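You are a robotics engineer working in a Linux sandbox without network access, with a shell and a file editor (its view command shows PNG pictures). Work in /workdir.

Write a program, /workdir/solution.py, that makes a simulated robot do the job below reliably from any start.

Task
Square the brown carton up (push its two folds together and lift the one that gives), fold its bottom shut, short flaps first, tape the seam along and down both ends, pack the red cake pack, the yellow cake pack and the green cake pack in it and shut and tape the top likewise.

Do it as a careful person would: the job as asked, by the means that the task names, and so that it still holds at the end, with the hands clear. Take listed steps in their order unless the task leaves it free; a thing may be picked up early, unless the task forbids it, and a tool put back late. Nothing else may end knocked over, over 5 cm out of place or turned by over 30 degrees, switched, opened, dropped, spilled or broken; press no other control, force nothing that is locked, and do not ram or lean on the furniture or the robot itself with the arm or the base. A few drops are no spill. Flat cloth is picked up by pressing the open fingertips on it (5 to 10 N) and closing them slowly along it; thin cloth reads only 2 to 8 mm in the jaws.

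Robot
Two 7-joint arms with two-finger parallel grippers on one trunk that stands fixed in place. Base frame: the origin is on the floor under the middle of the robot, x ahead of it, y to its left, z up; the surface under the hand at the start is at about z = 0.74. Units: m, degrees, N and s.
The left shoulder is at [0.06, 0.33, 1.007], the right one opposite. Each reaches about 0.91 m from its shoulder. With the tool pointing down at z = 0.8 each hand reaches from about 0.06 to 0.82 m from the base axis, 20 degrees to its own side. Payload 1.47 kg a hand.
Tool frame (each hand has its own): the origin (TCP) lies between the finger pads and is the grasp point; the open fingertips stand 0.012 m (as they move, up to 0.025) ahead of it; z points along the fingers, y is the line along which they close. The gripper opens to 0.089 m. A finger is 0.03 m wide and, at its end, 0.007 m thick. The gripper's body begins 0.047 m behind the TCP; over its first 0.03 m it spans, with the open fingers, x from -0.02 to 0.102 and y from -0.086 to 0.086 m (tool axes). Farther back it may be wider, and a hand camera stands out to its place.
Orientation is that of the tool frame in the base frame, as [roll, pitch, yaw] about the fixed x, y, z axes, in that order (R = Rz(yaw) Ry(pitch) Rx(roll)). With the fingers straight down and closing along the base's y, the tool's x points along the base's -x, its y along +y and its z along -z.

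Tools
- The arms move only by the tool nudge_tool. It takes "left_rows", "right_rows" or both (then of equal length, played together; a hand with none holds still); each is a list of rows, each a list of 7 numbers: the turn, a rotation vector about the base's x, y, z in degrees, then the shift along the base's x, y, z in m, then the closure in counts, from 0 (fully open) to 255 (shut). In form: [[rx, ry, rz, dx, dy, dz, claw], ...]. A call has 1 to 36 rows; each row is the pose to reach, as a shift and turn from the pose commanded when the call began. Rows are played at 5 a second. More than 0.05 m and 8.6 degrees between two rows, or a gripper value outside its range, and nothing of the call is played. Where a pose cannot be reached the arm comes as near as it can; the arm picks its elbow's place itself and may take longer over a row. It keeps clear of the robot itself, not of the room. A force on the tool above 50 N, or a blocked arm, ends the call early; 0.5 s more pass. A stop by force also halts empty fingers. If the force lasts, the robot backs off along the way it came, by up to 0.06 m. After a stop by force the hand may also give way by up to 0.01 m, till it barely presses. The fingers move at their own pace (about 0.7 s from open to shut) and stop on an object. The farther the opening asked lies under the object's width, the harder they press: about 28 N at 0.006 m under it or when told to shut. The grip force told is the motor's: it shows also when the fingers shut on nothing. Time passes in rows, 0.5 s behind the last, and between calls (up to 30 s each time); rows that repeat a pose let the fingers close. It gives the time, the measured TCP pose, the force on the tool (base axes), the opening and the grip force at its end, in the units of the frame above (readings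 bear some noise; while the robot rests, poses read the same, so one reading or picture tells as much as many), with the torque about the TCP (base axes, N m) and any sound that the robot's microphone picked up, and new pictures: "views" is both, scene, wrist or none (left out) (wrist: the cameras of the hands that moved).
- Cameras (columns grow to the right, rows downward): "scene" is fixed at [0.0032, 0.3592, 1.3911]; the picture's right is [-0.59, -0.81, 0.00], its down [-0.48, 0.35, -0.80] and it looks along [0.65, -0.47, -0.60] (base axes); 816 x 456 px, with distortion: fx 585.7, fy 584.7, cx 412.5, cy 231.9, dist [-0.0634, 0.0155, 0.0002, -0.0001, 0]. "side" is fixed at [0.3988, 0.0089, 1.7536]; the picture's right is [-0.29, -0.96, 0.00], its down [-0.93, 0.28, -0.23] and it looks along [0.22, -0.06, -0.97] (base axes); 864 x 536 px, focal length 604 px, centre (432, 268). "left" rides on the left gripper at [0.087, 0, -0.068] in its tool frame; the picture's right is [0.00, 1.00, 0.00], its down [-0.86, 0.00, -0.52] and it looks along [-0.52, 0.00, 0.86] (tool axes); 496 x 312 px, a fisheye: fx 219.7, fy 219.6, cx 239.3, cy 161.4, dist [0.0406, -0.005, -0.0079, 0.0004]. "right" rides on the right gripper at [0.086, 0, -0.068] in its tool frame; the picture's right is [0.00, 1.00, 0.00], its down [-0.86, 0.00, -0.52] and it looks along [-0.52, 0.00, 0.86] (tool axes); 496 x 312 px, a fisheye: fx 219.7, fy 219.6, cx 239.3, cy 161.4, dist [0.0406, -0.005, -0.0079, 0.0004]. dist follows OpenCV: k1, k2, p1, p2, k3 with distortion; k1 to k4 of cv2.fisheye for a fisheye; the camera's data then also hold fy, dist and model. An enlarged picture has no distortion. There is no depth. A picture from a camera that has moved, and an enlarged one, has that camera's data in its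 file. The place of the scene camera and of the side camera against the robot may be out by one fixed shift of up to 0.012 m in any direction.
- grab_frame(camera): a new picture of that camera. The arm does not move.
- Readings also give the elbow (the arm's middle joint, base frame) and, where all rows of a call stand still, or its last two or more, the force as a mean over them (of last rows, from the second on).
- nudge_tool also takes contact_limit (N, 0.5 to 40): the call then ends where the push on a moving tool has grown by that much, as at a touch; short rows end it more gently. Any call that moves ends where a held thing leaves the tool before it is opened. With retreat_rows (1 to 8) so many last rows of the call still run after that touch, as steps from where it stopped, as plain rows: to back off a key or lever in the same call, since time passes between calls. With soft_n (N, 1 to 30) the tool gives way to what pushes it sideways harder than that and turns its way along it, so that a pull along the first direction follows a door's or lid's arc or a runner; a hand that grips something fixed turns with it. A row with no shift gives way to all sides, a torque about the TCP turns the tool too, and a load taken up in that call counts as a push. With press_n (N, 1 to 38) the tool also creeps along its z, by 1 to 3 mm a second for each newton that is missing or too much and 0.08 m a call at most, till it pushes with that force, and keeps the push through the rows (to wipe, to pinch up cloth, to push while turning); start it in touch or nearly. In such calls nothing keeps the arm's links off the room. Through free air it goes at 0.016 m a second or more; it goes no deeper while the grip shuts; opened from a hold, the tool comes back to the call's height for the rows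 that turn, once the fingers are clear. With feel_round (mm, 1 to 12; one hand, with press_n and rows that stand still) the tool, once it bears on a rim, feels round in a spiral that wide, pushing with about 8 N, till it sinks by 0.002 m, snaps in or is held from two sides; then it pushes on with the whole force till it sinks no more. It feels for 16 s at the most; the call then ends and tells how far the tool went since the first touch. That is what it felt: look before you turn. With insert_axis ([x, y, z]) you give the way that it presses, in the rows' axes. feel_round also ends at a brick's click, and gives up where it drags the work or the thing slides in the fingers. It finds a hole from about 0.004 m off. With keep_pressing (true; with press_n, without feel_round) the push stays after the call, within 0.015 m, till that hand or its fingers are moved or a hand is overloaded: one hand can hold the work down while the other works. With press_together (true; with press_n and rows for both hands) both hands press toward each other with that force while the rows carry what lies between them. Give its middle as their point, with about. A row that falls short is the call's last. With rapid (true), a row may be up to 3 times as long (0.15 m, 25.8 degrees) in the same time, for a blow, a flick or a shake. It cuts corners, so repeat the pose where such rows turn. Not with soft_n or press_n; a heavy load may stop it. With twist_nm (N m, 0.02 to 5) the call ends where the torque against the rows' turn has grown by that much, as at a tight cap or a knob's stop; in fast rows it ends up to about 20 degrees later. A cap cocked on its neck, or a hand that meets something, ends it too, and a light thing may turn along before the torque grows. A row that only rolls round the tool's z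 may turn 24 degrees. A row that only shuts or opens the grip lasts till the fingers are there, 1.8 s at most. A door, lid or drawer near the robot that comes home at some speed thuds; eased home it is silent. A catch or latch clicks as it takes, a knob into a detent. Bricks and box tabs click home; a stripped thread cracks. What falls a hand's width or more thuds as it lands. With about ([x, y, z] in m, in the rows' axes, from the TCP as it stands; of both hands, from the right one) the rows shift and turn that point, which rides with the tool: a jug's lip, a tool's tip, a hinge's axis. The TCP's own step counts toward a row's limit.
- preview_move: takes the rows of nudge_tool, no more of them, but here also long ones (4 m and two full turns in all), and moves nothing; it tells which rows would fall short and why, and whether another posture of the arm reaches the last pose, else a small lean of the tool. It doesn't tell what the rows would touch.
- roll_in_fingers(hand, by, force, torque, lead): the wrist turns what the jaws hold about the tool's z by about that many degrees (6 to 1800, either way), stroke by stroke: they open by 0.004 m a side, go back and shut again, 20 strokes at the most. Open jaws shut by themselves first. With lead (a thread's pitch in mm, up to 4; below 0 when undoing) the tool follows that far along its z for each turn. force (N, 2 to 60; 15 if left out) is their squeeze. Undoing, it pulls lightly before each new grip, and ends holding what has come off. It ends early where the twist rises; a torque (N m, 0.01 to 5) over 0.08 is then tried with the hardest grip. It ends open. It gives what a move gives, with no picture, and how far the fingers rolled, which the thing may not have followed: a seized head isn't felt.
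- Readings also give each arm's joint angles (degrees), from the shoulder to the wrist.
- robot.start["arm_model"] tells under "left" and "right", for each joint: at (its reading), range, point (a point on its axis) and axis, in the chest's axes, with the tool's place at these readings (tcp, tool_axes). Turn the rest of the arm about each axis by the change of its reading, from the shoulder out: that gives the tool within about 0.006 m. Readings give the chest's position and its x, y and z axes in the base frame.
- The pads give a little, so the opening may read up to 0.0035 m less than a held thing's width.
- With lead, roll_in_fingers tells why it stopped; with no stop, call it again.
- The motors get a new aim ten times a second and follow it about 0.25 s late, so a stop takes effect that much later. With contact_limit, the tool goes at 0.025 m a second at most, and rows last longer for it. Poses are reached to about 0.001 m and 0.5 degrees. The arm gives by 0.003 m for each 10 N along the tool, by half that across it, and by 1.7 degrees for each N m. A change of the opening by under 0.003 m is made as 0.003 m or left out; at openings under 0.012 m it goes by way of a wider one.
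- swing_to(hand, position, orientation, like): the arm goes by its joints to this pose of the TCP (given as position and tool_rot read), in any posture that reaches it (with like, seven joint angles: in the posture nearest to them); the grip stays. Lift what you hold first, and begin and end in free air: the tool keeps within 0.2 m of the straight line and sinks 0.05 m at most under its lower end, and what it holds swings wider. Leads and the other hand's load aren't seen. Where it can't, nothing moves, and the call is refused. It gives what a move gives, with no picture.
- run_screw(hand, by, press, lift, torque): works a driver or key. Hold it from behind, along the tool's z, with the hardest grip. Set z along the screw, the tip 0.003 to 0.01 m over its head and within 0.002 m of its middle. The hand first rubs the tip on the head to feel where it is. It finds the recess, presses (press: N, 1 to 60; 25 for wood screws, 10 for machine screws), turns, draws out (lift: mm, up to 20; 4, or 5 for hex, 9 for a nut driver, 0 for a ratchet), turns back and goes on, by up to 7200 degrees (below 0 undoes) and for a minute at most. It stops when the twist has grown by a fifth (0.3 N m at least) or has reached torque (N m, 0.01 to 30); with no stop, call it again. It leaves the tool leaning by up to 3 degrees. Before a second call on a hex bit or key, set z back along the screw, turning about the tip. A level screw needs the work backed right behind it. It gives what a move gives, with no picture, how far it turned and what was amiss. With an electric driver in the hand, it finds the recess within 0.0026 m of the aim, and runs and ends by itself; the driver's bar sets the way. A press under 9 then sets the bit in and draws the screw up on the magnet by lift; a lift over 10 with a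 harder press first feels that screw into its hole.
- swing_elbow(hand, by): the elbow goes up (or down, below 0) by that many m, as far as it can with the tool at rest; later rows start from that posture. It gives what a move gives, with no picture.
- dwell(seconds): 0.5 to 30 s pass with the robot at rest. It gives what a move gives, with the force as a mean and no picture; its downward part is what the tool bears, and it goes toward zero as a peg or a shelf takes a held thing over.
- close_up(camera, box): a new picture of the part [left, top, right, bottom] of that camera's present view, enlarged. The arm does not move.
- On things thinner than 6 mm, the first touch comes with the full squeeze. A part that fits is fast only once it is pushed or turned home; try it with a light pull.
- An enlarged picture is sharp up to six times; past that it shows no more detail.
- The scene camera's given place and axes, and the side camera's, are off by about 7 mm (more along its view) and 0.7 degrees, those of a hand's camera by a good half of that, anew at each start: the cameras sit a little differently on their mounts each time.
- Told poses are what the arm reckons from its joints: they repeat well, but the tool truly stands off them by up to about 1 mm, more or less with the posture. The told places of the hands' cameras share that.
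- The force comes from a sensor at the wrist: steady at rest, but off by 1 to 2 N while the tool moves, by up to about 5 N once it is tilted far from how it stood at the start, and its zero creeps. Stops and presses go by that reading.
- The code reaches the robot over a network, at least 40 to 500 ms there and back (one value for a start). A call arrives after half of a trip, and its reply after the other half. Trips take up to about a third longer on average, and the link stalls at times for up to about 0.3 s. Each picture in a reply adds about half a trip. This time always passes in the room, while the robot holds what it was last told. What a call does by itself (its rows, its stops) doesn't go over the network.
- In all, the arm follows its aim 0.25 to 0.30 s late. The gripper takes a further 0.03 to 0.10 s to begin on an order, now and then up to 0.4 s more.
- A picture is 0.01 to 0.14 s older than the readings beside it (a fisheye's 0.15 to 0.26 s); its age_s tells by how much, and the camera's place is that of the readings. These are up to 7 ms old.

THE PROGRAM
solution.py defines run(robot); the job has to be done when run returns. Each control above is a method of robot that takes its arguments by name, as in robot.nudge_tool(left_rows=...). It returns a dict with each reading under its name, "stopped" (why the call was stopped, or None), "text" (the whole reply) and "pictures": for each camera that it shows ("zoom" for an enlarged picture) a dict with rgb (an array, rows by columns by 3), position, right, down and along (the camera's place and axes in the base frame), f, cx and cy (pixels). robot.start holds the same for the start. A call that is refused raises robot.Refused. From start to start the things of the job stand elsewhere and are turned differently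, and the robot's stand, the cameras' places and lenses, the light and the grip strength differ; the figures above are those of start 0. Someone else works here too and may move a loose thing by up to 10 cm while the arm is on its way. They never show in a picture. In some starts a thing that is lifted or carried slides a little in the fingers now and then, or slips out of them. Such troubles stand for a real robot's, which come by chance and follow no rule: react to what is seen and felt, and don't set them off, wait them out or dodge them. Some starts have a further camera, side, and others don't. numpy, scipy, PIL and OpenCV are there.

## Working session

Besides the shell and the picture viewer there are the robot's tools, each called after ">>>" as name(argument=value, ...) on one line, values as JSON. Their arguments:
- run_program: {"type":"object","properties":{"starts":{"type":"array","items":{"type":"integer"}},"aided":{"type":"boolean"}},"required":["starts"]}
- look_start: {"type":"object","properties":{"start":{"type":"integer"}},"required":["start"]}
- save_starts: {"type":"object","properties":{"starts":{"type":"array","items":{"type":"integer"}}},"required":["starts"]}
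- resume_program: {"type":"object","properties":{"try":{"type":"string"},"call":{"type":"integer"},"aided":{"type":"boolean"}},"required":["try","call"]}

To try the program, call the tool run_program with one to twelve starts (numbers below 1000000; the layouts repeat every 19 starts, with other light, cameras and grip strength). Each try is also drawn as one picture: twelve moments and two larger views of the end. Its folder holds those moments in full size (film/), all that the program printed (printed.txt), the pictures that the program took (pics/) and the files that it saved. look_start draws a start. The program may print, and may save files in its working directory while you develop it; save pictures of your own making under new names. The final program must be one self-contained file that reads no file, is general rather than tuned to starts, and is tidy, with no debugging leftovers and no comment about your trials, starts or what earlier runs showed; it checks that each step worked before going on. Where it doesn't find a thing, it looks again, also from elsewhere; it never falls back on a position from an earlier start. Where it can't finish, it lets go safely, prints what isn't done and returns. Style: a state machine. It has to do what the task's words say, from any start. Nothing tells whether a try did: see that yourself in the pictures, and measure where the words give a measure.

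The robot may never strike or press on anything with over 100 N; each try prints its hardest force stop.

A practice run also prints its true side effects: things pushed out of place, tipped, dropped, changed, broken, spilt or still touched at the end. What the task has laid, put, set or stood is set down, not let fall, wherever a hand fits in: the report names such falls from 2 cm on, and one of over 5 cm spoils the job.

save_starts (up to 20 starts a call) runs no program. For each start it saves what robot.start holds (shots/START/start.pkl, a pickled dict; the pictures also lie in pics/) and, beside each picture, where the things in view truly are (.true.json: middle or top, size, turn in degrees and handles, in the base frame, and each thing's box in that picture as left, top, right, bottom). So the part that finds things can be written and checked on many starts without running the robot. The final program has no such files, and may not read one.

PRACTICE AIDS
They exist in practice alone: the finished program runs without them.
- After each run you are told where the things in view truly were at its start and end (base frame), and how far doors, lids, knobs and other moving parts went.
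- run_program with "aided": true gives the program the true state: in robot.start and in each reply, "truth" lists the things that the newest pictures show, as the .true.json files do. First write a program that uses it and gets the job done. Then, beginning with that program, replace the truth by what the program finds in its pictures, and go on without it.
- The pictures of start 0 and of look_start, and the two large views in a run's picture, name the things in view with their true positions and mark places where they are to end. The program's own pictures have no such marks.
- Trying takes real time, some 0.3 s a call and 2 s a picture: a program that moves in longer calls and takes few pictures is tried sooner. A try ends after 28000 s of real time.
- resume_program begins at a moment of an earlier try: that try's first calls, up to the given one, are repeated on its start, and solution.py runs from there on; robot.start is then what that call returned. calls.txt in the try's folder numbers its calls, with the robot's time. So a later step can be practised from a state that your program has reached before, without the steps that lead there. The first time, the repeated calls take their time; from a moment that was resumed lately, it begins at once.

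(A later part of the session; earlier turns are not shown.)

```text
truly, at the end (base frame, m): brown carton middle [0.567, -0.112, 0.787], turned -72.0 degrees; red cake pack middle [0.513, -0.212, 0.766], turned -161.0 degrees; brown carton inside top [0.489, -0.136, 0.748], turned -72.0 degrees; yellow cake pack middle [0.465, -0.066, 0.766], turned -161.0 degrees; green cake pack middle [0.49, -0.138, 0.766], turned -162.0 degrees; brown carton left top flap middle [0.471, -0.075, 0.829], turned to 90.0 degrees (shut 90.0, open 0.0); brown carton right top flap middle [0.509, -0.202, 0.829], turned to 90.0 degrees (shut 90.0, open 0.0); brown carton left wall middle [0.458, -0.037, 0.787], turned to 88.3 degrees (shut 90.0, open 0.0); brown carton right wall middle [0.522, -0.24, 0.787], turned to 88.3 degrees (shut 90.0, open 0.0); brown carton back top flap middle [0.451, -0.153, 0.833], turned to 90.3 degrees (shut 90.0, open 0.0); brown carton front top flap middle [0.529, -0.124, 0.833], turned to 90.3 degrees (shut 90.0, open 0.0); brown carton left bottom flap middle [0.471, -0.075, 0.745], turned to 89.7 degrees (shut 90.0, open 0.0); brown carton back wall middle [0.413, -0.165, 0.787], turned to 91.7 degrees (shut 90.0, open 0.0); brown carton back bottom flap middle [0.451, -0.153, 0.742], turned to 90.0 degrees (shut 90.0, open 0.0); brown carton front bottom flap middle [0.529, -0.124, 0.742], turned to 90.0 degrees (shut 90.0, open 0.0); blue tape gun middle [0.625, -0.623, 0.769], turned -25.0 degrees
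truly, parts that move: brown carton back wall turns from 90 (shut) to 0 (open) degrees: 178 at the start, 45 to 178 on the way, 91.7 at the end; brown carton left wall turns from 90 (shut) to 0 (open) degrees: 2 at the start, 2 to 135 on the way, 88.3 at the end; brown carton back bottom flap turns from 90 (shut) to 0 (open) degrees: 0 at the start, 0 to 90.3 on the way, 90 at the end; brown carton back top flap turns from 90 (shut) to 0 (open) degrees: 0 at the start, -44.6 to 90.3 on the way, 90.3 at the end; brown carton right wall turns from 90 (shut) to 0 (open) degrees: 2 at the start, 2 to 135 on the way, 88.3 at the end; brown carton front bottom flap turns from 90 (shut) to 0 (open) degrees: 0 at the start, 0 to 90.3 on the way, 90 at the end; brown carton front top flap turns from 90 (shut) to 0 (open) degrees: 0 at the start, -52.1 to 90.3 on the way, 90.3 at the end; brown carton left bottom flap turns from 90 (shut) to 0 (open) degrees: 0 at the start, 0 to 121.8 on the way, 89.7 at the end
The carton is packed, and taped at both ends.

start 123: the program ran to its end; ended at 1353 s after 690 calls; force stops 0; side effects: none; picture: runs/075_start123/film.png
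truly, at the start (base frame, m): red cake pack middle [0.452, 0.172, 0.759], turned -117.0 degrees; brown carton inside top [0.651, -0.047, 0.823], turned -88.0 degrees; yellow cake pack middle [0.597, 0.147, 0.759], turned 83.0 degrees; green cake pack middle [0.678, 0.295, 0.759], turned 162.0 degrees; brown carton front bottom flap middle [0.604, -0.049, 0.742], turned to 0.0 degrees (shut 90.0, open 0.0); brown carton left bottom flap middle [0.607, -0.024, 0.748], turned to 0.0 degrees (shut 90.0, open 0.0); brown carton back bottom flap middle [0.61, -0.209, 0.751], turned to 0.0 degrees (shut 90.0, open 0.0); brown carton right bottom flap middle [0.615, -0.234, 0.745], turned to -0.0 degrees (shut 90.0, open 0.0); brown carton left wall middle [0.689, -0.021, 0.748], turned to 2.0 degrees (shut 90.0, open 0.0); brown carton back wall middle [0.696, -0.206, 0.751], turned to 178.0 degrees (shut 90.0, open 0.0); brown carton right wall middle [0.697, -0.231, 0.745], turned to 2.0 degrees (shut 90.0, open 0.0); brown carton left top flap middle [0.772, -0.018, 0.748], turned to 0.0 degrees (shut 90.0, open 0.0); brown carton front top flap middle [0.777, -0.043, 0.742], turned to 0.0 degrees (shut 90.0, open 0.0); brown carton back top flap middle [0.783, -0.203, 0.751], turned to 0.0 degrees (shut 90.0, open 0.0); brown carton right top flap middle [0.78, -0.228, 0.745], turned to -0.0 degrees (shut 90.0, open 0.0)
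truly, at the end (base frame, m): brown carton middle [0.599, -0.096, 0.787], turned -70.0 degrees; red cake pack middle [0.549, -0.198, 0.766], turned -159.0 degrees; yellow cake pack middle [0.499, -0.052, 0.766], turned 21.0 degrees; green cake pack middle [0.522, -0.125, 0.766], turned -160.0 degrees; brown carton right top flap middle [0.544, -0.188, 0.829], turned to 90.0 degrees (shut 90.0, open 0.0); brown carton left top flap middle [0.501, -0.063, 0.829], turned to 90.0 degrees (shut 90.0, open 0.0); brown carton left wall middle [0.486, -0.025, 0.787], turned to 88.4 degrees (shut 90.0, open 0.0); brown carton right wall middle [0.558, -0.226, 0.787], turned to 88.4 degrees (shut 90.0, open 0.0); brown carton back top flap middle [0.484, -0.141, 0.833], turned to 90.3 degrees (shut 90.0, open 0.0); brown carton front top flap middle [0.56, -0.11, 0.833], turned to 90.3 degrees (shut 90.0, open 0.0); brown carton left bottom flap middle [0.501, -0.063, 0.745], turned to 89.7 degrees (shut 90.0, open 0.0); brown carton back wall middle [0.446, -0.155, 0.787], turned to 91.6 degrees (shut 90.0, open 0.0); brown carton front bottom flap middle [0.56, -0.11, 0.742], turned to 90.0 degrees (shut 90.0, open 0.0); brown carton back bottom flap middle [0.484, -0.141, 0.742], turned to 90.0 degrees (shut 90.0, open 0.0); blue tape gun middle [0.686, -0.504, 0.769], turned -17.0 degrees
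truly, parts that move: brown carton front bottom flap turns from 90 (shut) to 0 (open) degrees: 0 at the start, 0 to 90.3 on the way, 90 at the end; brown carton left bottom flap turns from 90 (shut) to 0 (open) degrees: 0 at the start, 0 to 123.6 on the way, 89.7 at the end; brown carton back bottom flap turns from 90 (shut) to 0 (open) degrees: 0 at the start, 0 to 90.3 on the way, 90 at the end; brown carton right bottom flap turns from 90 (shut) to 0 (open) degrees: -0 at the start, -0.1 to 120.6 on the way, 89.7 at the end; brown carton left wall turns from 90 (shut) to 0 (open) degrees: 2 at the start, 2 to 135 on the way, 88.4 at the end; brown carton back wall turns from 90 (shut) to 0 (open) degrees: 178 at the start, 45 to 178 on the way, 91.6 at the end; brown carton right wall turns from 90 (shut) to 0 (open) degrees: 2 at the start, 2 to 135 on the way, 88.4 at the end; brown carton left top flap turns from 90 (shut) to 0 (open) degrees: 0 at the start, 0 to 116.2 on the way, 90 at the end
The carton is packed, and taped at both ends.

start 124: the program ran to its end; ended at 1398 s after 747 calls; force stops 0; side effects: none; picture: runs/075_start124/film.png
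truly, at the start (base frame, m): brown carton middle [0.495, -0.132, 0.742], turned -22.0 degrees; red cake pack middle [0.407, 0.19, 0.759], turned 179.0 degrees; brown carton inside top [0.48, -0.169, 0.823], turned -22.0 degrees; yellow cake pack middle [0.399, 0.062, 0.759], turned -86.0 degrees; green cake pack middle [0.648, 0.099, 0.759], turned 130.0 degrees; brown carton left top flap middle [0.503, -0.047, 0.748], turned to 0.0 degrees (shut 90.0, open 0.0); brown carton left bottom flap middle [0.441, -0.199, 0.748], turned to 0.0 degrees (shut 90.0, open 0.0); brown carton front top flap middle [0.528, -0.052, 0.742], turned to 0.0 degrees (shut 90.0, open 0.0); brown carton left wall middle [0.472, -0.123, 0.748], turned to 2.0 degrees (shut 90.0, open 0.0); brown carton front bottom flap middle [0.463, -0.212, 0.742], turned to 0.0 degrees (shut 90.0, open 0.0); brown carton back bottom flap middle [0.611, -0.273, 0.751], turned to 0.0 degrees (shut 90.0, open 0.0); brown carton back wall middle [0.643, -0.193, 0.751], turned to 178.0 degrees (shut 90.0, open 0.0); brown carton right bottom flap middle [0.635, -0.279, 0.745], turned to -0.0 degrees (shut 90.0, open 0.0); brown carton back top flap middle [0.676, -0.113, 0.751], turned to 0.0 degrees (shut 90.0, open 0.0)
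truly, at the end (base frame, m): brown carton middle [0.599, -0.098, 0.787], turned -72.0 degrees; brown carton inside top [0.522, -0.123, 0.748], turned -72.0 degrees; yellow cake pack middle [0.499, -0.053, 0.766], turned -160.0 degrees; green cake pack middle [0.524, -0.125, 0.766], turned -162.0 degrees; brown carton left top flap middle [0.504, -0.063, 0.829], turned to 90.0 degrees (shut 90.0, open 0.0); brown carton right top flap middle [0.542, -0.19, 0.829], turned to 90.0 degrees (shut 90.0, open 0.0); brown carton left wall middle [0.489, -0.025, 0.787], turned to 87.6 degrees (shut 90.0, open 0.0); brown carton right wall middle [0.556, -0.228, 0.787], turned to 87.6 degrees (shut 90.0, open 0.0); brown carton back top flap middle [0.484, -0.142, 0.833], turned to 90.3 degrees (shut 90.0, open 0.0); blue tape gun middle [0.589, -0.489, 0.769], turned 9.0 degrees; brown carton front top flap middle [0.561, -0.111, 0.833], turned to 90.3 degrees (shut 90.0, open 0.0); brown carton left bottom flap middle [0.504, -0.063, 0.745], turned to 89.7 degrees (shut 90.0, open 0.0); brown carton back wall middle [0.446, -0.155, 0.787], turned to 92.4 degrees (shut 90.0, open 0.0); brown carton back bottom flap middle [0.484, -0.142, 0.742], turned to 90.0 degrees (shut 90.0, open 0.0); brown carton front bottom flap middle [0.561, -0.111, 0.742], turned to 90.0 degrees (shut 90.0, open 0.0)
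truly, parts that move: brown carton left top flap turns from 90 (shut) to 0 (open) degrees: 0 at the start, 0 to 115 on the way, 90 at the end; brown carton left bottom flap turns from 90 (shut) to 0 (open) degrees: 0 at the start, 0 to 118.7 on the way, 89.7 at the end; brown carton front top flap turns from 90 (shut) to 0 (open) degrees: 0 at the start, -39.6 to 90.3 on the way, 90.3 at the end; brown carton left wall turns from 90 (shut) to 0 (open) degrees: 2 at the start, 2 to 135 on the way, 87.6 at the end; brown carton front bottom flap turns from 90 (shut) to 0 (open) degrees: 0 at the start, 0 to 90.3 on the way, 90 at the end; brown carton back bottom flap turns from 90 (shut) to 0 (open) degrees: 0 at the start, 0 to 90.3 on the way, 90 at the end; brown carton back wall turns from 90 (shut) to 0 (open) degrees: 178 at the start, 45 to 178 on the way, 92.4 at the end; brown carton right bottom flap turns from 90 (shut) to 0 (open) degrees: -0 at the start, -0 to 125.9 on the way, 89.7 at the end
The carton is packed, and taped at both ends.

start 125: the program ran to its end; ended at 1287 s after 715 calls; force stops 0; side effects: none; picture: runs/075_start125/film.png
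truly, at the start (base frame, m): brown carton middle [0.516, -0.253, 0.742], turned -75.0 degrees; red cake pack middle [0.475, 0.22, 0.759], turned -20.0 degrees; brown carton inside top [0.478, -0.263, 0.823], turned -75.0 degrees; yellow cake pack middle [0.634, -0.013, 0.759], turned -73.0 degrees; green cake pack middle [0.425, -0.033, 0.759], turned -165.0 degrees; brown carton left bottom flap middle [0.43, -0.249, 0.748], turned to 0.0 degrees (shut 90.0, open 0.0); brown carton left wall middle [0.51, -0.228, 0.748], turned to 2.0 degrees (shut 90.0, open 0.0); brown carton front bottom flap middle [0.433, -0.274, 0.742], turned to 0.0 degrees (shut 90.0, open 0.0); brown carton back wall middle [0.556, -0.407, 0.751], turned to 178.0 degrees (shut 90.0, open 0.0); brown carton back bottom flap middle [0.473, -0.429, 0.751], turned to 0.0 degrees (shut 90.0, open 0.0); brown carton left top flap middle [0.59, -0.208, 0.748], turned to 0.0 degrees (shut 90.0, open 0.0); brown carton front top flap middle [0.6, -0.231, 0.742], turned to 0.0 degrees (shut 90.0, open 0.0); brown carton right bottom flap middle [0.483, -0.452, 0.745], turned to -0.0 degrees (shut 90.0, open 0.0); brown carton right wall middle [0.563, -0.432, 0.745], turned to 2.0 degrees (shut 90.0, open 0.0); brown carton back top flap middle [0.64, -0.386, 0.751], turned to 0.0 degrees (shut 90.0, open 0.0); brown carton right top flap middle [0.643, -0.411, 0.745], turned to -0.0 degrees (shut 90.0, open 0.0)
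truly, at the end (base frame, m): brown carton middle [0.598, -0.093, 0.787], turned -68.0 degrees; red cake pack middle [0.551, -0.196, 0.766], turned -157.0 degrees; brown carton inside top [0.522, -0.124, 0.748], turned -68.0 degrees; yellow cake pack middle [0.498, -0.052, 0.766], turned -157.0 degrees; green cake pack middle [0.522, -0.125, 0.766], turned -158.0 degrees; brown carton right top flap middle [0.546, -0.187, 0.829], turned to 90.0 degrees (shut 90.0, open 0.0); brown carton left top flap middle [0.498, -0.063, 0.829], turned to 90.0 degrees (shut 90.0, open 0.0); brown carton left wall middle [0.482, -0.026, 0.787], turned to 88.9 degrees (shut 90.0, open 0.0); brown carton right wall middle [0.562, -0.224, 0.787], turned to 88.9 degrees (shut 90.0, open 0.0); brown carton back top flap middle [0.484, -0.142, 0.833], turned to 90.3 degrees (shut 90.0, open 0.0); brown carton front top flap middle [0.56, -0.108, 0.833], turned to 90.3 degrees (shut 90.0, open 0.0); brown carton left bottom flap middle [0.498, -0.063, 0.745], turned to 89.7 degrees (shut 90.0, open 0.0); brown carton back wall middle [0.447, -0.157, 0.787], turned to 91.1 degrees (shut 90.0, open 0.0); brown carton front bottom flap middle [0.56, -0.108, 0.742], turned to 90.0 degrees (shut 90.0, open 0.0); brown carton back bottom flap middle [0.484, -0.142, 0.742], turned to 90.0 degrees (shut 90.0, open 0.0); leaflet middle [0.9, -0.254, 0.873], turned -91.0 degrees
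truly, parts that move: brown carton left bottom flap turns from 90 (shut) to 0 (open) degrees: 0 at the start, 0 to 124.3 on the way, 89.7 at the end; brown carton left wall turns from 90 (shut) to 0 (open) degrees: 2 at the start, 2 to 135 on the way, 88.9 at the end; brown carton front bottom flap turns from 90 (shut) to 0 (open) degrees: 0 at the start, 0 to 90.3 on the way, 90 at the end; brown carton back wall turns from 90 (shut) to 0 (open) degrees: 178 at the start, 45 to 178 on the way, 91.1 at the end; brown carton back bottom flap turns from 90 (shut) to 0 (open) degrees: 0 at the start, 0 to 90.3 on the way, 90 at the end; brown carton left top flap turns from 90 (shut) to 0 (open) degrees: 0 at the start, 0 to 113.5 on the way, 90 at the end; brown carton front top flap turns from 90 (shut) to 0 (open) degrees: 0 at the start, -38.7 to 90.3 on the way, 90.3 at the end; brown carton right bottom flap turns from 90 (shut) to 0 (open) degrees: -0 at the start, -0 to 119.5 on the way, 89.7 at the end
The carton is packed, and taped at both ends.

start 126: the program ran to its end; ended at 1277 s after 686 calls; force stops 0; side effects: none; picture: runs/075_start126/film.png
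truly, at the start (base frame, m): brown carton middle [0.52, -0.17, 0.742], turned -90.0 degrees; red cake pack middle [0.412, 0.166, 0.759], turned 98.0 degrees; brown carton inside top [0.48, -0.17, 0.823], turned -90.0 degrees; yellow cake pack middle [0.525, 0.075, 0.759], turned -93.0 degrees; green cake pack middle [0.682, 0.142, 0.759], turned -30.0 degrees; brown carton left bottom flap middle [0.438, -0.145, 0.748], turned to 0.0 degrees (shut 90.0, open 0.0); brown carton front bottom flap middle [0.434, -0.17, 0.742], turned to 0.0 degrees (shut 90.0, open 0.0); brown carton left wall middle [0.52, -0.145, 0.748], turned to 2.0 degrees (shut 90.0, open 0.0); brown carton back bottom flap middle [0.434, -0.33, 0.751], turned to 0.0 degrees (shut 90.0, open 0.0); brown carton back wall middle [0.52, -0.33, 0.751], turned to 178.0 degrees (shut 90.0, open 0.0); brown carton right bottom flap middle [0.437, -0.355, 0.745], turned to -0.0 degrees (shut 90.0, open 0.0); brown carton right wall middle [0.52, -0.355, 0.745], turned to 2.0 degrees (shut 90.0, open 0.0); brown carton left top flap middle [0.602, -0.145, 0.748], turned to 0.0 degrees (shut 90.0, open 0.0); brown carton front top flap middle [0.606, -0.17, 0.742], turned to 0.0 degrees (shut 90.0, open 0.0); brown carton back top flap middle [0.606, -0.33, 0.751], turned to 0.0 degrees (shut 90.0, open 0.0); brown carton right top flap middle [0.602, -0.355, 0.745], turned to -0.0 degrees (shut 90.0, open 0.0)
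truly, at the end (base frame, m): brown carton middle [0.563, -0.108, 0.787], turned -72.0 degrees; red cake pack middle [0.512, -0.208, 0.766], turned 20.0 degrees; brown carton inside top [0.486, -0.133, 0.748], turned -72.0 degrees; yellow cake pack middle [0.464, -0.061, 0.766], turned -160.0 degrees; green cake pack middle [0.487, -0.135, 0.766], turned 19.0 degrees; brown carton right top flap middle [0.506, -0.198, 0.829], turned to 90.0 degrees (shut 90.0, open 0.0); brown carton left top flap middle [0.466, -0.072, 0.829], turned to 90.0 degrees (shut 90.0, open 0.0); brown carton left wall middle [0.452, -0.034, 0.787], turned to 88.5 degrees (shut 90.0, open 0.0); brown carton right wall middle [0.52, -0.237, 0.787], turned to 88.5 degrees (shut 90.0, open 0.0); brown carton back top flap middle [0.448, -0.15, 0.833], turned to 90.3 degrees (shut 90.0, open 0.0); brown carton front top flap middle [0.525, -0.12, 0.833], turned to 90.3 degrees (shut 90.0, open 0.0); brown carton left bottom flap middle [0.466, -0.072, 0.745], turned to 89.7 degrees (shut 90.0, open 0.0); brown carton back wall middle [0.409, -0.163, 0.787], turned to 91.5 degrees (shut 90.0, open 0.0); blue tape gun middle [0.525, -0.586, 0.769], turned -1.0 degrees; brown carton back bottom flap middle [0.448, -0.15, 0.742], turned to 90.0 degrees (shut 90.0, open 0.0); brown carton front bottom flap middle [0.525, -0.12, 0.742], turned to 90.0 degrees (shut 90.0, open 0.0)
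truly, parts that move: brown carton left bottom flap turns from 90 (shut) to 0 (open) degrees: 0 at the start, 0 to 121.6 on the way, 89.7 at the end; brown carton front bottom flap turns from 90 (shut) to 0 (open) degrees: 0 at the start, 0 to 90.3 on the way, 90 at the end; brown carton left wall turns from 90 (shut) to 0 (open) degrees: 2 at the start, 2 to 135 on the way, 88.5 at the end; brown carton back bottom flap turns from 90 (shut) to 0 (open) degrees: 0 at the start, 0 to 90.3 on the way, 90 at the end; brown carton back wall turns from 90 (shut) to 0 (open) degrees: 178 at the start, 45 to 178 on the way, 91.5 at the end; brown carton right bottom flap turns from 90 (shut) to 0 (open) degrees: -0 at the start, -0 to 124.1 on the way, 89.7 at the end; brown carton right wall turns from 90 (shut) to 0 (open) degrees: 2 at the start, 2 to 135 on the way, 88.5 at the end; brown carton left top flap turns from 90 (shut) to 0 (open) degrees: 0 at the start, 0 to 115.2 on the way, 90 at the end
The carton is packed, and taped at both ends.

start 127: the program ran to its end; ended at 1596 s after 854 calls; force stops 0; side effects: none; picture: runs/075_start127/film.png
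truly, at the start (base frame, m): brown carton middle [0.678, -0.198, 0.742], turned -76.0 degrees; red cake pack middle [0.493, 0.042, 0.759], turned 147.0 degrees; brown carton inside top [0.639, -0.207, 0.823], turned -76.0 degrees; yellow cake pack middle [0.661, 0.105, 0.759], turned -113.0 degrees; green cake pack middle [0.806, 0.07, 0.759], turned 41.0 degrees; brown carton left bottom flap middle [0.592, -0.193, 0.748], turned to 0.0 degrees (shut 90.0, open 0.0); brown carton front bottom flap middle [0.594, -0.218, 0.742], turned to 0.0 degrees (shut 90.0, open 0.0); brown carton left wall middle [0.672, -0.173, 0.748], turned to 2.0 degrees (shut 90.0, open 0.0); brown carton back bottom flap middle [0.632, -0.374, 0.751], turned to 0.0 degrees (shut 90.0, open 0.0); brown carton back wall middle [0.715, -0.353, 0.751], turned to 178.0 degrees (shut 90.0, open 0.0); brown carton left top flap middle [0.752, -0.154, 0.748], turned to 0.0 degrees (shut 90.0, open 0.0)
truly, at the end (base frame, m): brown carton middle [0.634, -0.102, 0.787], turned -71.0 degrees; red cake pack middle [0.581, -0.203, 0.766], turned -160.0 degrees; brown carton inside top [0.556, -0.129, 0.748], turned -71.0 degrees; yellow cake pack middle [0.53, -0.057, 0.766], turned -160.0 degrees; green cake pack middle [0.557, -0.13, 0.766], turned 19.0 degrees; brown carton left top flap middle [0.536, -0.067, 0.829], turned to 90.0 degrees (shut 90.0, open 0.0); brown carton right top flap middle [0.577, -0.193, 0.829], turned to 90.0 degrees (shut 90.0, open 0.0); brown carton left wall middle [0.522, -0.029, 0.787], turned to 89.1 degrees (shut 90.0, open 0.0); brown carton right wall middle [0.591, -0.231, 0.787], turned to 89.1 degrees (shut 90.0, open 0.0); brown carton back top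 flap middle [0.518, -0.144, 0.833], turned to 90.3 degrees (shut 90.0, open 0.0); brown carton front top flap middle [0.595, -0.115, 0.833], turned to 90.3 degrees (shut 90.0, open 0.0); brown carton left bottom flap middle [0.536, -0.067, 0.745], turned to 89.7 degrees (shut 90.0, open 0.0); brown carton back wall middle [0.479, -0.157, 0.787], turned to 90.9 degrees (shut 90.0, open 0.0); blue tape gun middle [0.672, -0.574, 0.769], turned 1.0 degrees; brown carton back bottom flap middle [0.518, -0.144, 0.742], turned to 90.0 degrees (shut 90.0, open 0.0); brown carton front bottom flap middle [0.595, -0.115, 0.742], turned to 90.0 degrees (shut 90.0, open 0.0)
truly, parts that move: brown carton left bottom flap turns from 90 (shut) to 0 (open) degrees: 0 at the start, 0 to 121.8 on the way, 89.7 at the end; brown carton front bottom flap turns from 90 (shut) to 0 (open) degrees: 0 at the start, 0 to 90.3 on the way, 90 at the end; brown carton left wall turns from 90 (shut) to 0 (open) degrees: 2 at the start, 2 to 135 on the way, 89.1 at the end; brown carton back bottom flap turns from 90 (shut) to 0 (open) degrees: 0 at the start, 0 to 90.3 on the way, 90 at the end; brown carton back wall turns from 90 (shut) to 0 (open) degrees: 178 at the start, 45 to 178 on the way, 90.9 at the end; brown carton left top flap turns from 90 (shut) to 0 (open) degrees: 0 at the start, 0 to 114.7 on the way, 90 at the end; brown carton front top flap turns from 90 (shut) to 0 (open) degrees: 0 at the start, -47.9 to 90.3 on the way, 90.3 at the end; brown carton back top flap turns from 90 (shut) to 0 (open) degrees: 0 at the start, -49.5 to 90.3 on the way, 90.3 at the end
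tape: stopped (right hand): the held thing left the tool; the commanded pose is now the measured one
The carton is packed, and taped at both ends.

start 128: the program ran to its end; ended at 1411 s after 724 calls; force stops 0; side effects: none; picture: runs/075_start128/film.png
truly, at the start (base frame, m): brown carton middle [0.646, -0.049, 0.742], turned -98.0 degrees; red cake pack middle [0.542, 0.239, 0.759], turned -134.0 degrees; brown carton inside top [0.606, -0.043, 0.823], turned -98.0 degrees; yellow cake pack middle [0.683, 0.209, 0.759], turned -100.0 degrees; green cake pack middle [0.882, 0.217, 0.759], turned -105.0 degrees; brown carton back bottom flap middle [0.538, -0.195, 0.751], turned to 0.0 degrees (shut 90.0, open 0.0); brown carton front bottom flap middle [0.56, -0.037, 0.742], turned to 0.0 degrees (shut 90.0, open 0.0); brown carton left bottom flap middle [0.567, -0.013, 0.748], turned to 0.0 degrees (shut 90.0, open 0.0); brown carton back wall middle [0.623, -0.207, 0.751], turned to 178.0 degrees (shut 90.0, open 0.0); brown carton left wall middle [0.649, -0.024, 0.748], turned to 2.0 degrees (shut 90.0, open 0.0); brown carton left top flap middle [0.731, -0.036, 0.748], turned to 0.0 degrees (shut 90.0, open 0.0); brown carton back top flap middle [0.708, -0.219, 0.751], turned to 0.0 degrees (shut 90.0, open 0.0); brown carton front top flap middle [0.731, -0.061, 0.742], turned to 0.0 degrees (shut 90.0, open 0.0)
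truly, at the end (base frame, m): brown carton middle [0.646, -0.061, 0.787], turned -72.0 degrees; red cake pack middle [0.595, -0.16, 0.766], turned -161.0 degrees; brown carton inside top [0.569, -0.087, 0.748], turned -72.0 degrees; yellow cake pack middle [0.547, -0.014, 0.766], turned -161.0 degrees; green cake pack middle [0.57, -0.088, 0.766], turned -162.0 degrees; brown carton left top flap middle [0.549, -0.025, 0.829], turned to 90.0 degrees (shut 90.0, open 0.0); brown carton right top flap middle [0.589, -0.151, 0.829], turned to 90.0 degrees (shut 90.0, open 0.0); brown carton left wall middle [0.536, 0.014, 0.787], turned to 89.1 degrees (shut 90.0, open 0.0); brown carton right wall middle [0.602, -0.189, 0.787], turned to 89.1 degrees (shut 90.0, open 0.0); brown carton back top flap middle [0.53, -0.102, 0.833], turned to 90.3 degrees (shut 90.0, open 0.0); brown carton front top flap middle [0.608, -0.074, 0.833], turned to 90.3 degrees (shut 90.0, open 0.0); blue tape gun middle [0.669, -0.459, 0.769], turned 20.0 degrees; brown carton left bottom flap middle [0.549, -0.025, 0.745], turned to 89.7 degrees (shut 90.0, open 0.0); brown carton back wall middle [0.491, -0.114, 0.787], turned to 90.9 degrees (shut 90.0, open 0.0); brown carton back bottom flap middle [0.53, -0.102, 0.742], turned to 90.0 degrees (shut 90.0, open 0.0); brown carton front bottom flap middle [0.608, -0.074, 0.742], turned to 90.0 degrees (shut 90.0, open 0.0)
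truly, parts that move: brown carton back bottom flap turns from 90 (shut) to 0 (open) degrees: 0 at the start, 0 to 90.3 on the way, 90 at the end; brown carton front bottom flap turns from 90 (shut) to 0 (open) degrees: 0 at the start, 0 to 90.3 on the way, 90 at the end; brown carton left bottom flap turns from 90 (shut) to 0 (open) degrees: 0 at the start, 0 to 120.9 on the way, 89.7 at the end; brown carton back wall turns from 90 (shut) to 0 (open) degrees: 178 at the start, 46.2 to 178 on the way, 90.9 at the end; brown carton left wall turns from 90 (shut) to 0 (open) degrees: 2 at the start, 2 to 133.8 on the way, 89.1 at the end; brown carton left top flap turns from 90 (shut) to 0 (open) degrees: 0 at the start, 0 to 115.3 on the way, 90 at the end; brown carton back top flap turns from 90 (shut) to 0 (open) degrees: 0 at the start, -35.3 to 90.3 on the way, 90.3 at the end; brown carton front top flap turns from 90 (shut) to 0 (open) degrees: 0 at the start, -56.8 to 90.3 on the way, 90.3 at the end
The carton is packed, and taped at both ends.
```

```bash
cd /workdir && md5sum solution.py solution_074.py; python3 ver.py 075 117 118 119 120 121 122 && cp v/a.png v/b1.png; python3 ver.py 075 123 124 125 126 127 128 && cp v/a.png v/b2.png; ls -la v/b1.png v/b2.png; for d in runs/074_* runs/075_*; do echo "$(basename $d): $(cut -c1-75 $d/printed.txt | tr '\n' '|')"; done
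```

```text
25719656260963c281d101ef53305191  solution.py
25719656260963c281d101ef53305191  solution_074.py
117 strips at [327, 938] checks [443, 1012] pairs after last 1
118 strips at [255, 684] checks [340, 772] pairs after last 1
119 strips at [276, 699] checks [358, 780] pairs after last 1
120 strips at [270, 694] checks [354, 773] pairs after last 1
121 strips at [258, 698] checks [343, 776] pairs after last 1
122 strips at [291, 729] checks [371, 806] pairs after last 1
123 strips at [260, 668] checks [344, 748] pairs after last 1
124 strips at [295, 726] checks [373, 801] pairs after last 1
125 strips at [281, 692] checks [362, 768] pairs after last 1
126 strips at [246, 668] checks [322, 742] pairs after last 1
127 strips at [285, 840] checks [367, 912] pairs after last 1
128 strips at [242, 701] checks [324, 784] pairs after last 1
-rw-r--r-- 1 agent agent 2109025 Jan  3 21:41 v/b1.png
-rw-r--r-- 1 agent agent 2052127 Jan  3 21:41 v/b2.png
074_start105: pack: stopped in row 5 (left hand): the held thing left the tool; the comma|The carton is packed, and taped at both ends.|
074_start106: make_room: the left hand did not meet what it was to press on|The carton is packed, and taped at both ends.|
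074_start107: The carton is packed, and taped at both ends.|
074_start108: The carton is packed, and taped at both ends.|
074_start109: pack: the green pack is not where it was|pack: the green pack is not where it was|The carton is packed, and taped at both ends.|
074_start110: The carton is packed, and taped at both ends.|
074_start111: The carton is packed, and taped at both ends.|
074_start112: The carton is packed, and taped at both ends.|
074_start113: return_gun: stopped (right hand): the held thing left the tool; the command|The carton is packed, and taped at both ends.|
074_start114: The carton is packed, and taped at both ends.|
074_start115: return_gun: stopped (right hand): the held thing left the tool; the command|The carton is packed, and taped at both ends.|
074_start116: pack: the fingers do not go down round the red pack|The carton is packed, and taped at both ends.|
075_start117: return_gun: stopped (right hand): the held thing left the tool; the command|pack: the green pack is not where it was|pack: stopped (left hand): the held thing left the tool; the commanded pose|The carton is packed, and taped at both ends.|
075_start118: The carton is packed, and taped at both ends.|
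075_start119: The carton is packed, and taped at both ends.|
075_start120: The carton is packed, and taped at both ends.|
075_start121: The carton is packed, and taped at both ends.|
075_start122: The carton is packed, and taped at both ends.|
075_start123: The carton is packed, and taped at both ends.|
075_start124: The carton is packed, and taped at both ends.|
075_start125: The carton is packed, and taped at both ends.|
075_start126: The carton is packed, and taped at both ends.|
075_start127: tape: stopped (right hand): the held thing left the tool; the commanded pos|The carton is packed, and taped at both ends.|
075_start128: The carton is packed, and taped at both ends.|
```

View /workdir/v/b1.png

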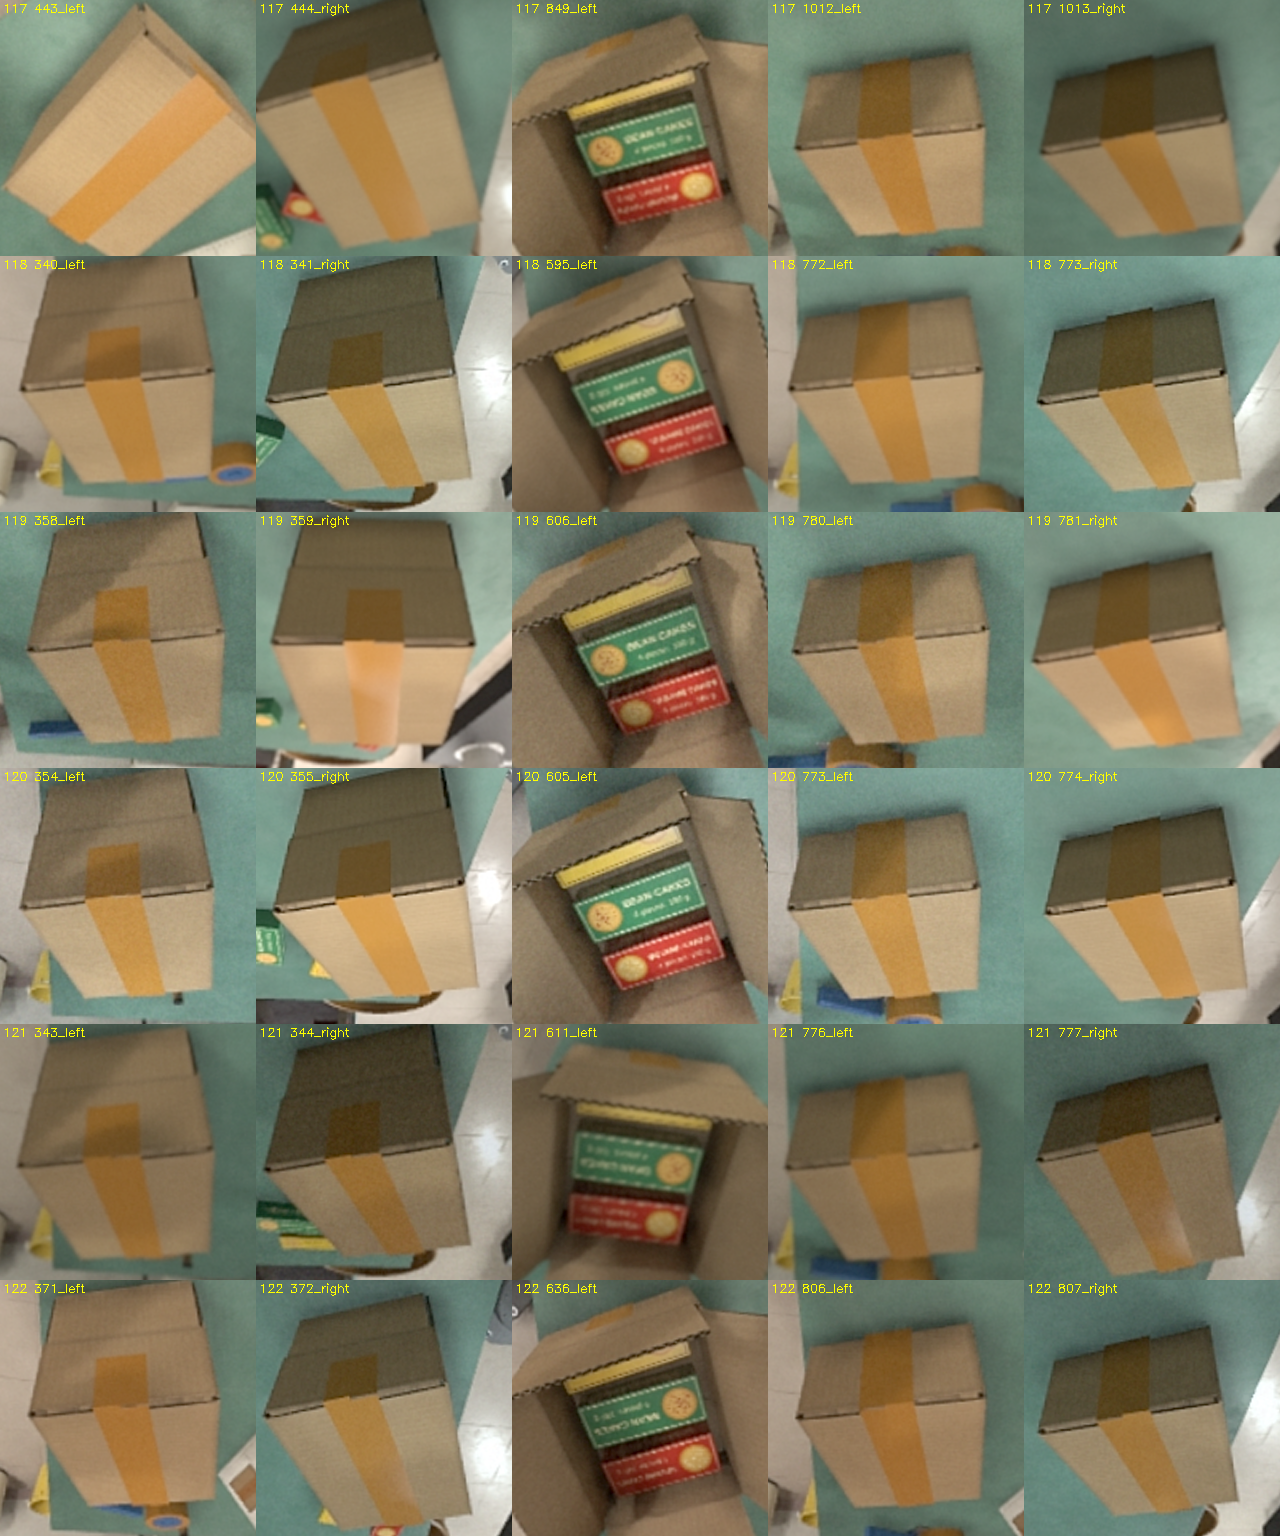

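View /workdir/v/b2.png

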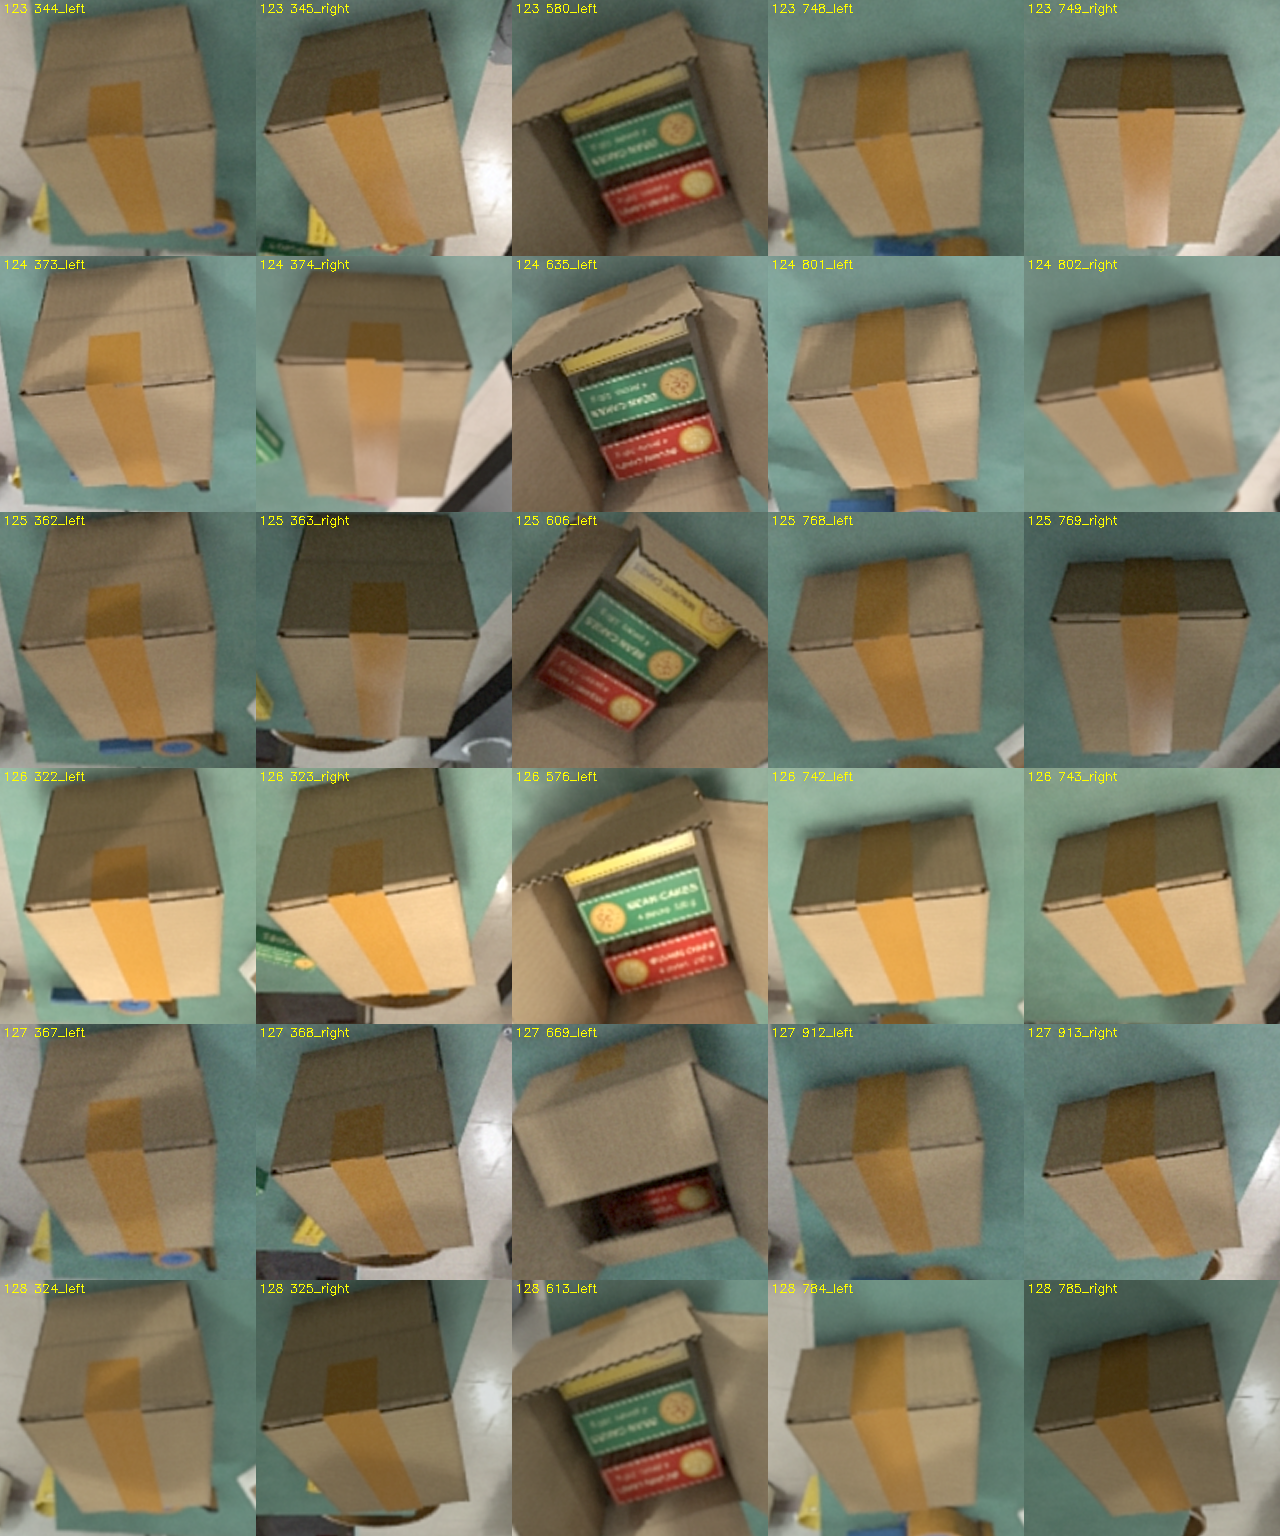

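View /workdir/runs/075_start125/film.png

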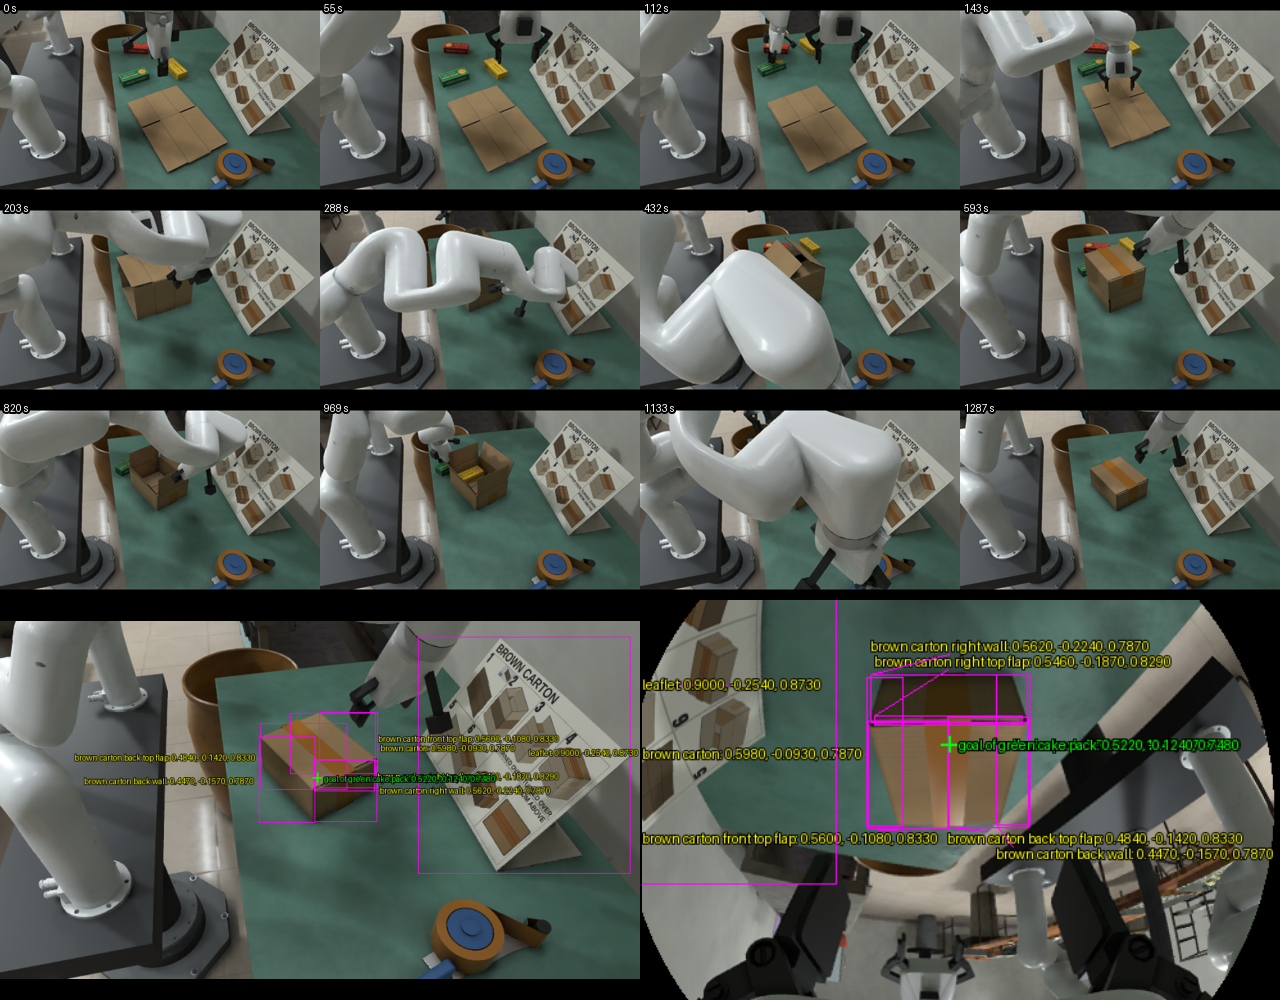

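```bash
cd /workdir; md5sum solution.py solution_074.py; python3 -m py_compile solution.py && wc -l solution.py; sed -n 1,24p solution.py; echo ...; grep -n -E '#' solution.py | grep -v -- '-----' | grep -v '=====' | sed 's/.*#/#/' ; echo ...; grep -n -E "print\(|open\(|\.load\(|imread|imwrite|pickle|truth|sleep" solution.py; tail -14 solution.py
```

```text
25719656260963c281d101ef53305191  solution.py
25719656260963c281d101ef53305191  solution_074.py
2536 solution.py
"""Square up a flat carton, fold and tape its bottom, pack three cake packs in it, fold and tape its top.

The job is a state machine (class Job). Below it lie the two arms with a clearance model and a planner
(Arm, Hands), and the eyes, which fit models made of boxes to the hand cameras' pictures (View, Thing).
Lengths are in metres, angles in degrees, forces in newtons, all in the base frame unless said otherwise.
"""
import collections
import contextlib
import copy
import functools
import itertools
import re

import cv2
import numpy as np
from scipy.sparse.csgraph import dijkstra
from scipy.spatial.transform import Rotation

X, Y, Z = EYE = np.eye(3)
HANDS = ('left', 'right')
OTHER = dict(zip(HANDS, HANDS[::-1]))
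TABLE = 0.74

# The carton: length and width between its folds, the board, the flaps, and how far their hinges lie from its middle.
...
# The carton: length and width between its folds, the board, the flaps, and how far their hinges lie from its middle.
# how far it is apt to pivot in the jaws
# how far it is apt to pivot in the jaws
# of the discs, only the rims
# how steeply the gun hangs from its handle's end
# what a hand carries
# what has left the jaws and has yet to be seen to
# the pose from which the last thing was taken
# the carton as it was before a turn that may have failed
# for each colour in the carton, how far to the right of the middle that pack lies
# the ends on which tape is not seen all along its way, even after more strips
# a failed check, a refused call, or a reckoning that broke down
...
1374:                print(f'{state}: {trouble}')
1389:        print(f'Not done: {left}.' if left else 'The carton is packed, and taped at both ends.')
1628:                print(f'letting go: {trouble}')
        above, *_, down = way_in(held, side, closed)
        hands.move(0.06, **{held.hand: [above]})
        touched = hands.move(0.03, touch=3.5, **{held.hand: [shifted(down, -0.02 * Z)]})
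        require(touched and hands.aim[held.hand].p[2] < floor[2] + pack.size[2] + 0.019,
                f'the {pack.name} does not come to rest on the floor')
        self.unload(turn(Z, carton.numbers[2] + 90), floor)
        self.packed[pack.colour], pack.floor = s, 2 * BOARD
        hands.grip(held.hand, opened)
        hands.move(0.08, **{held.hand: [above._replace(claw=opened)]})
        return 'check_packs'


def run(robot):
    Job(robot).run()
```

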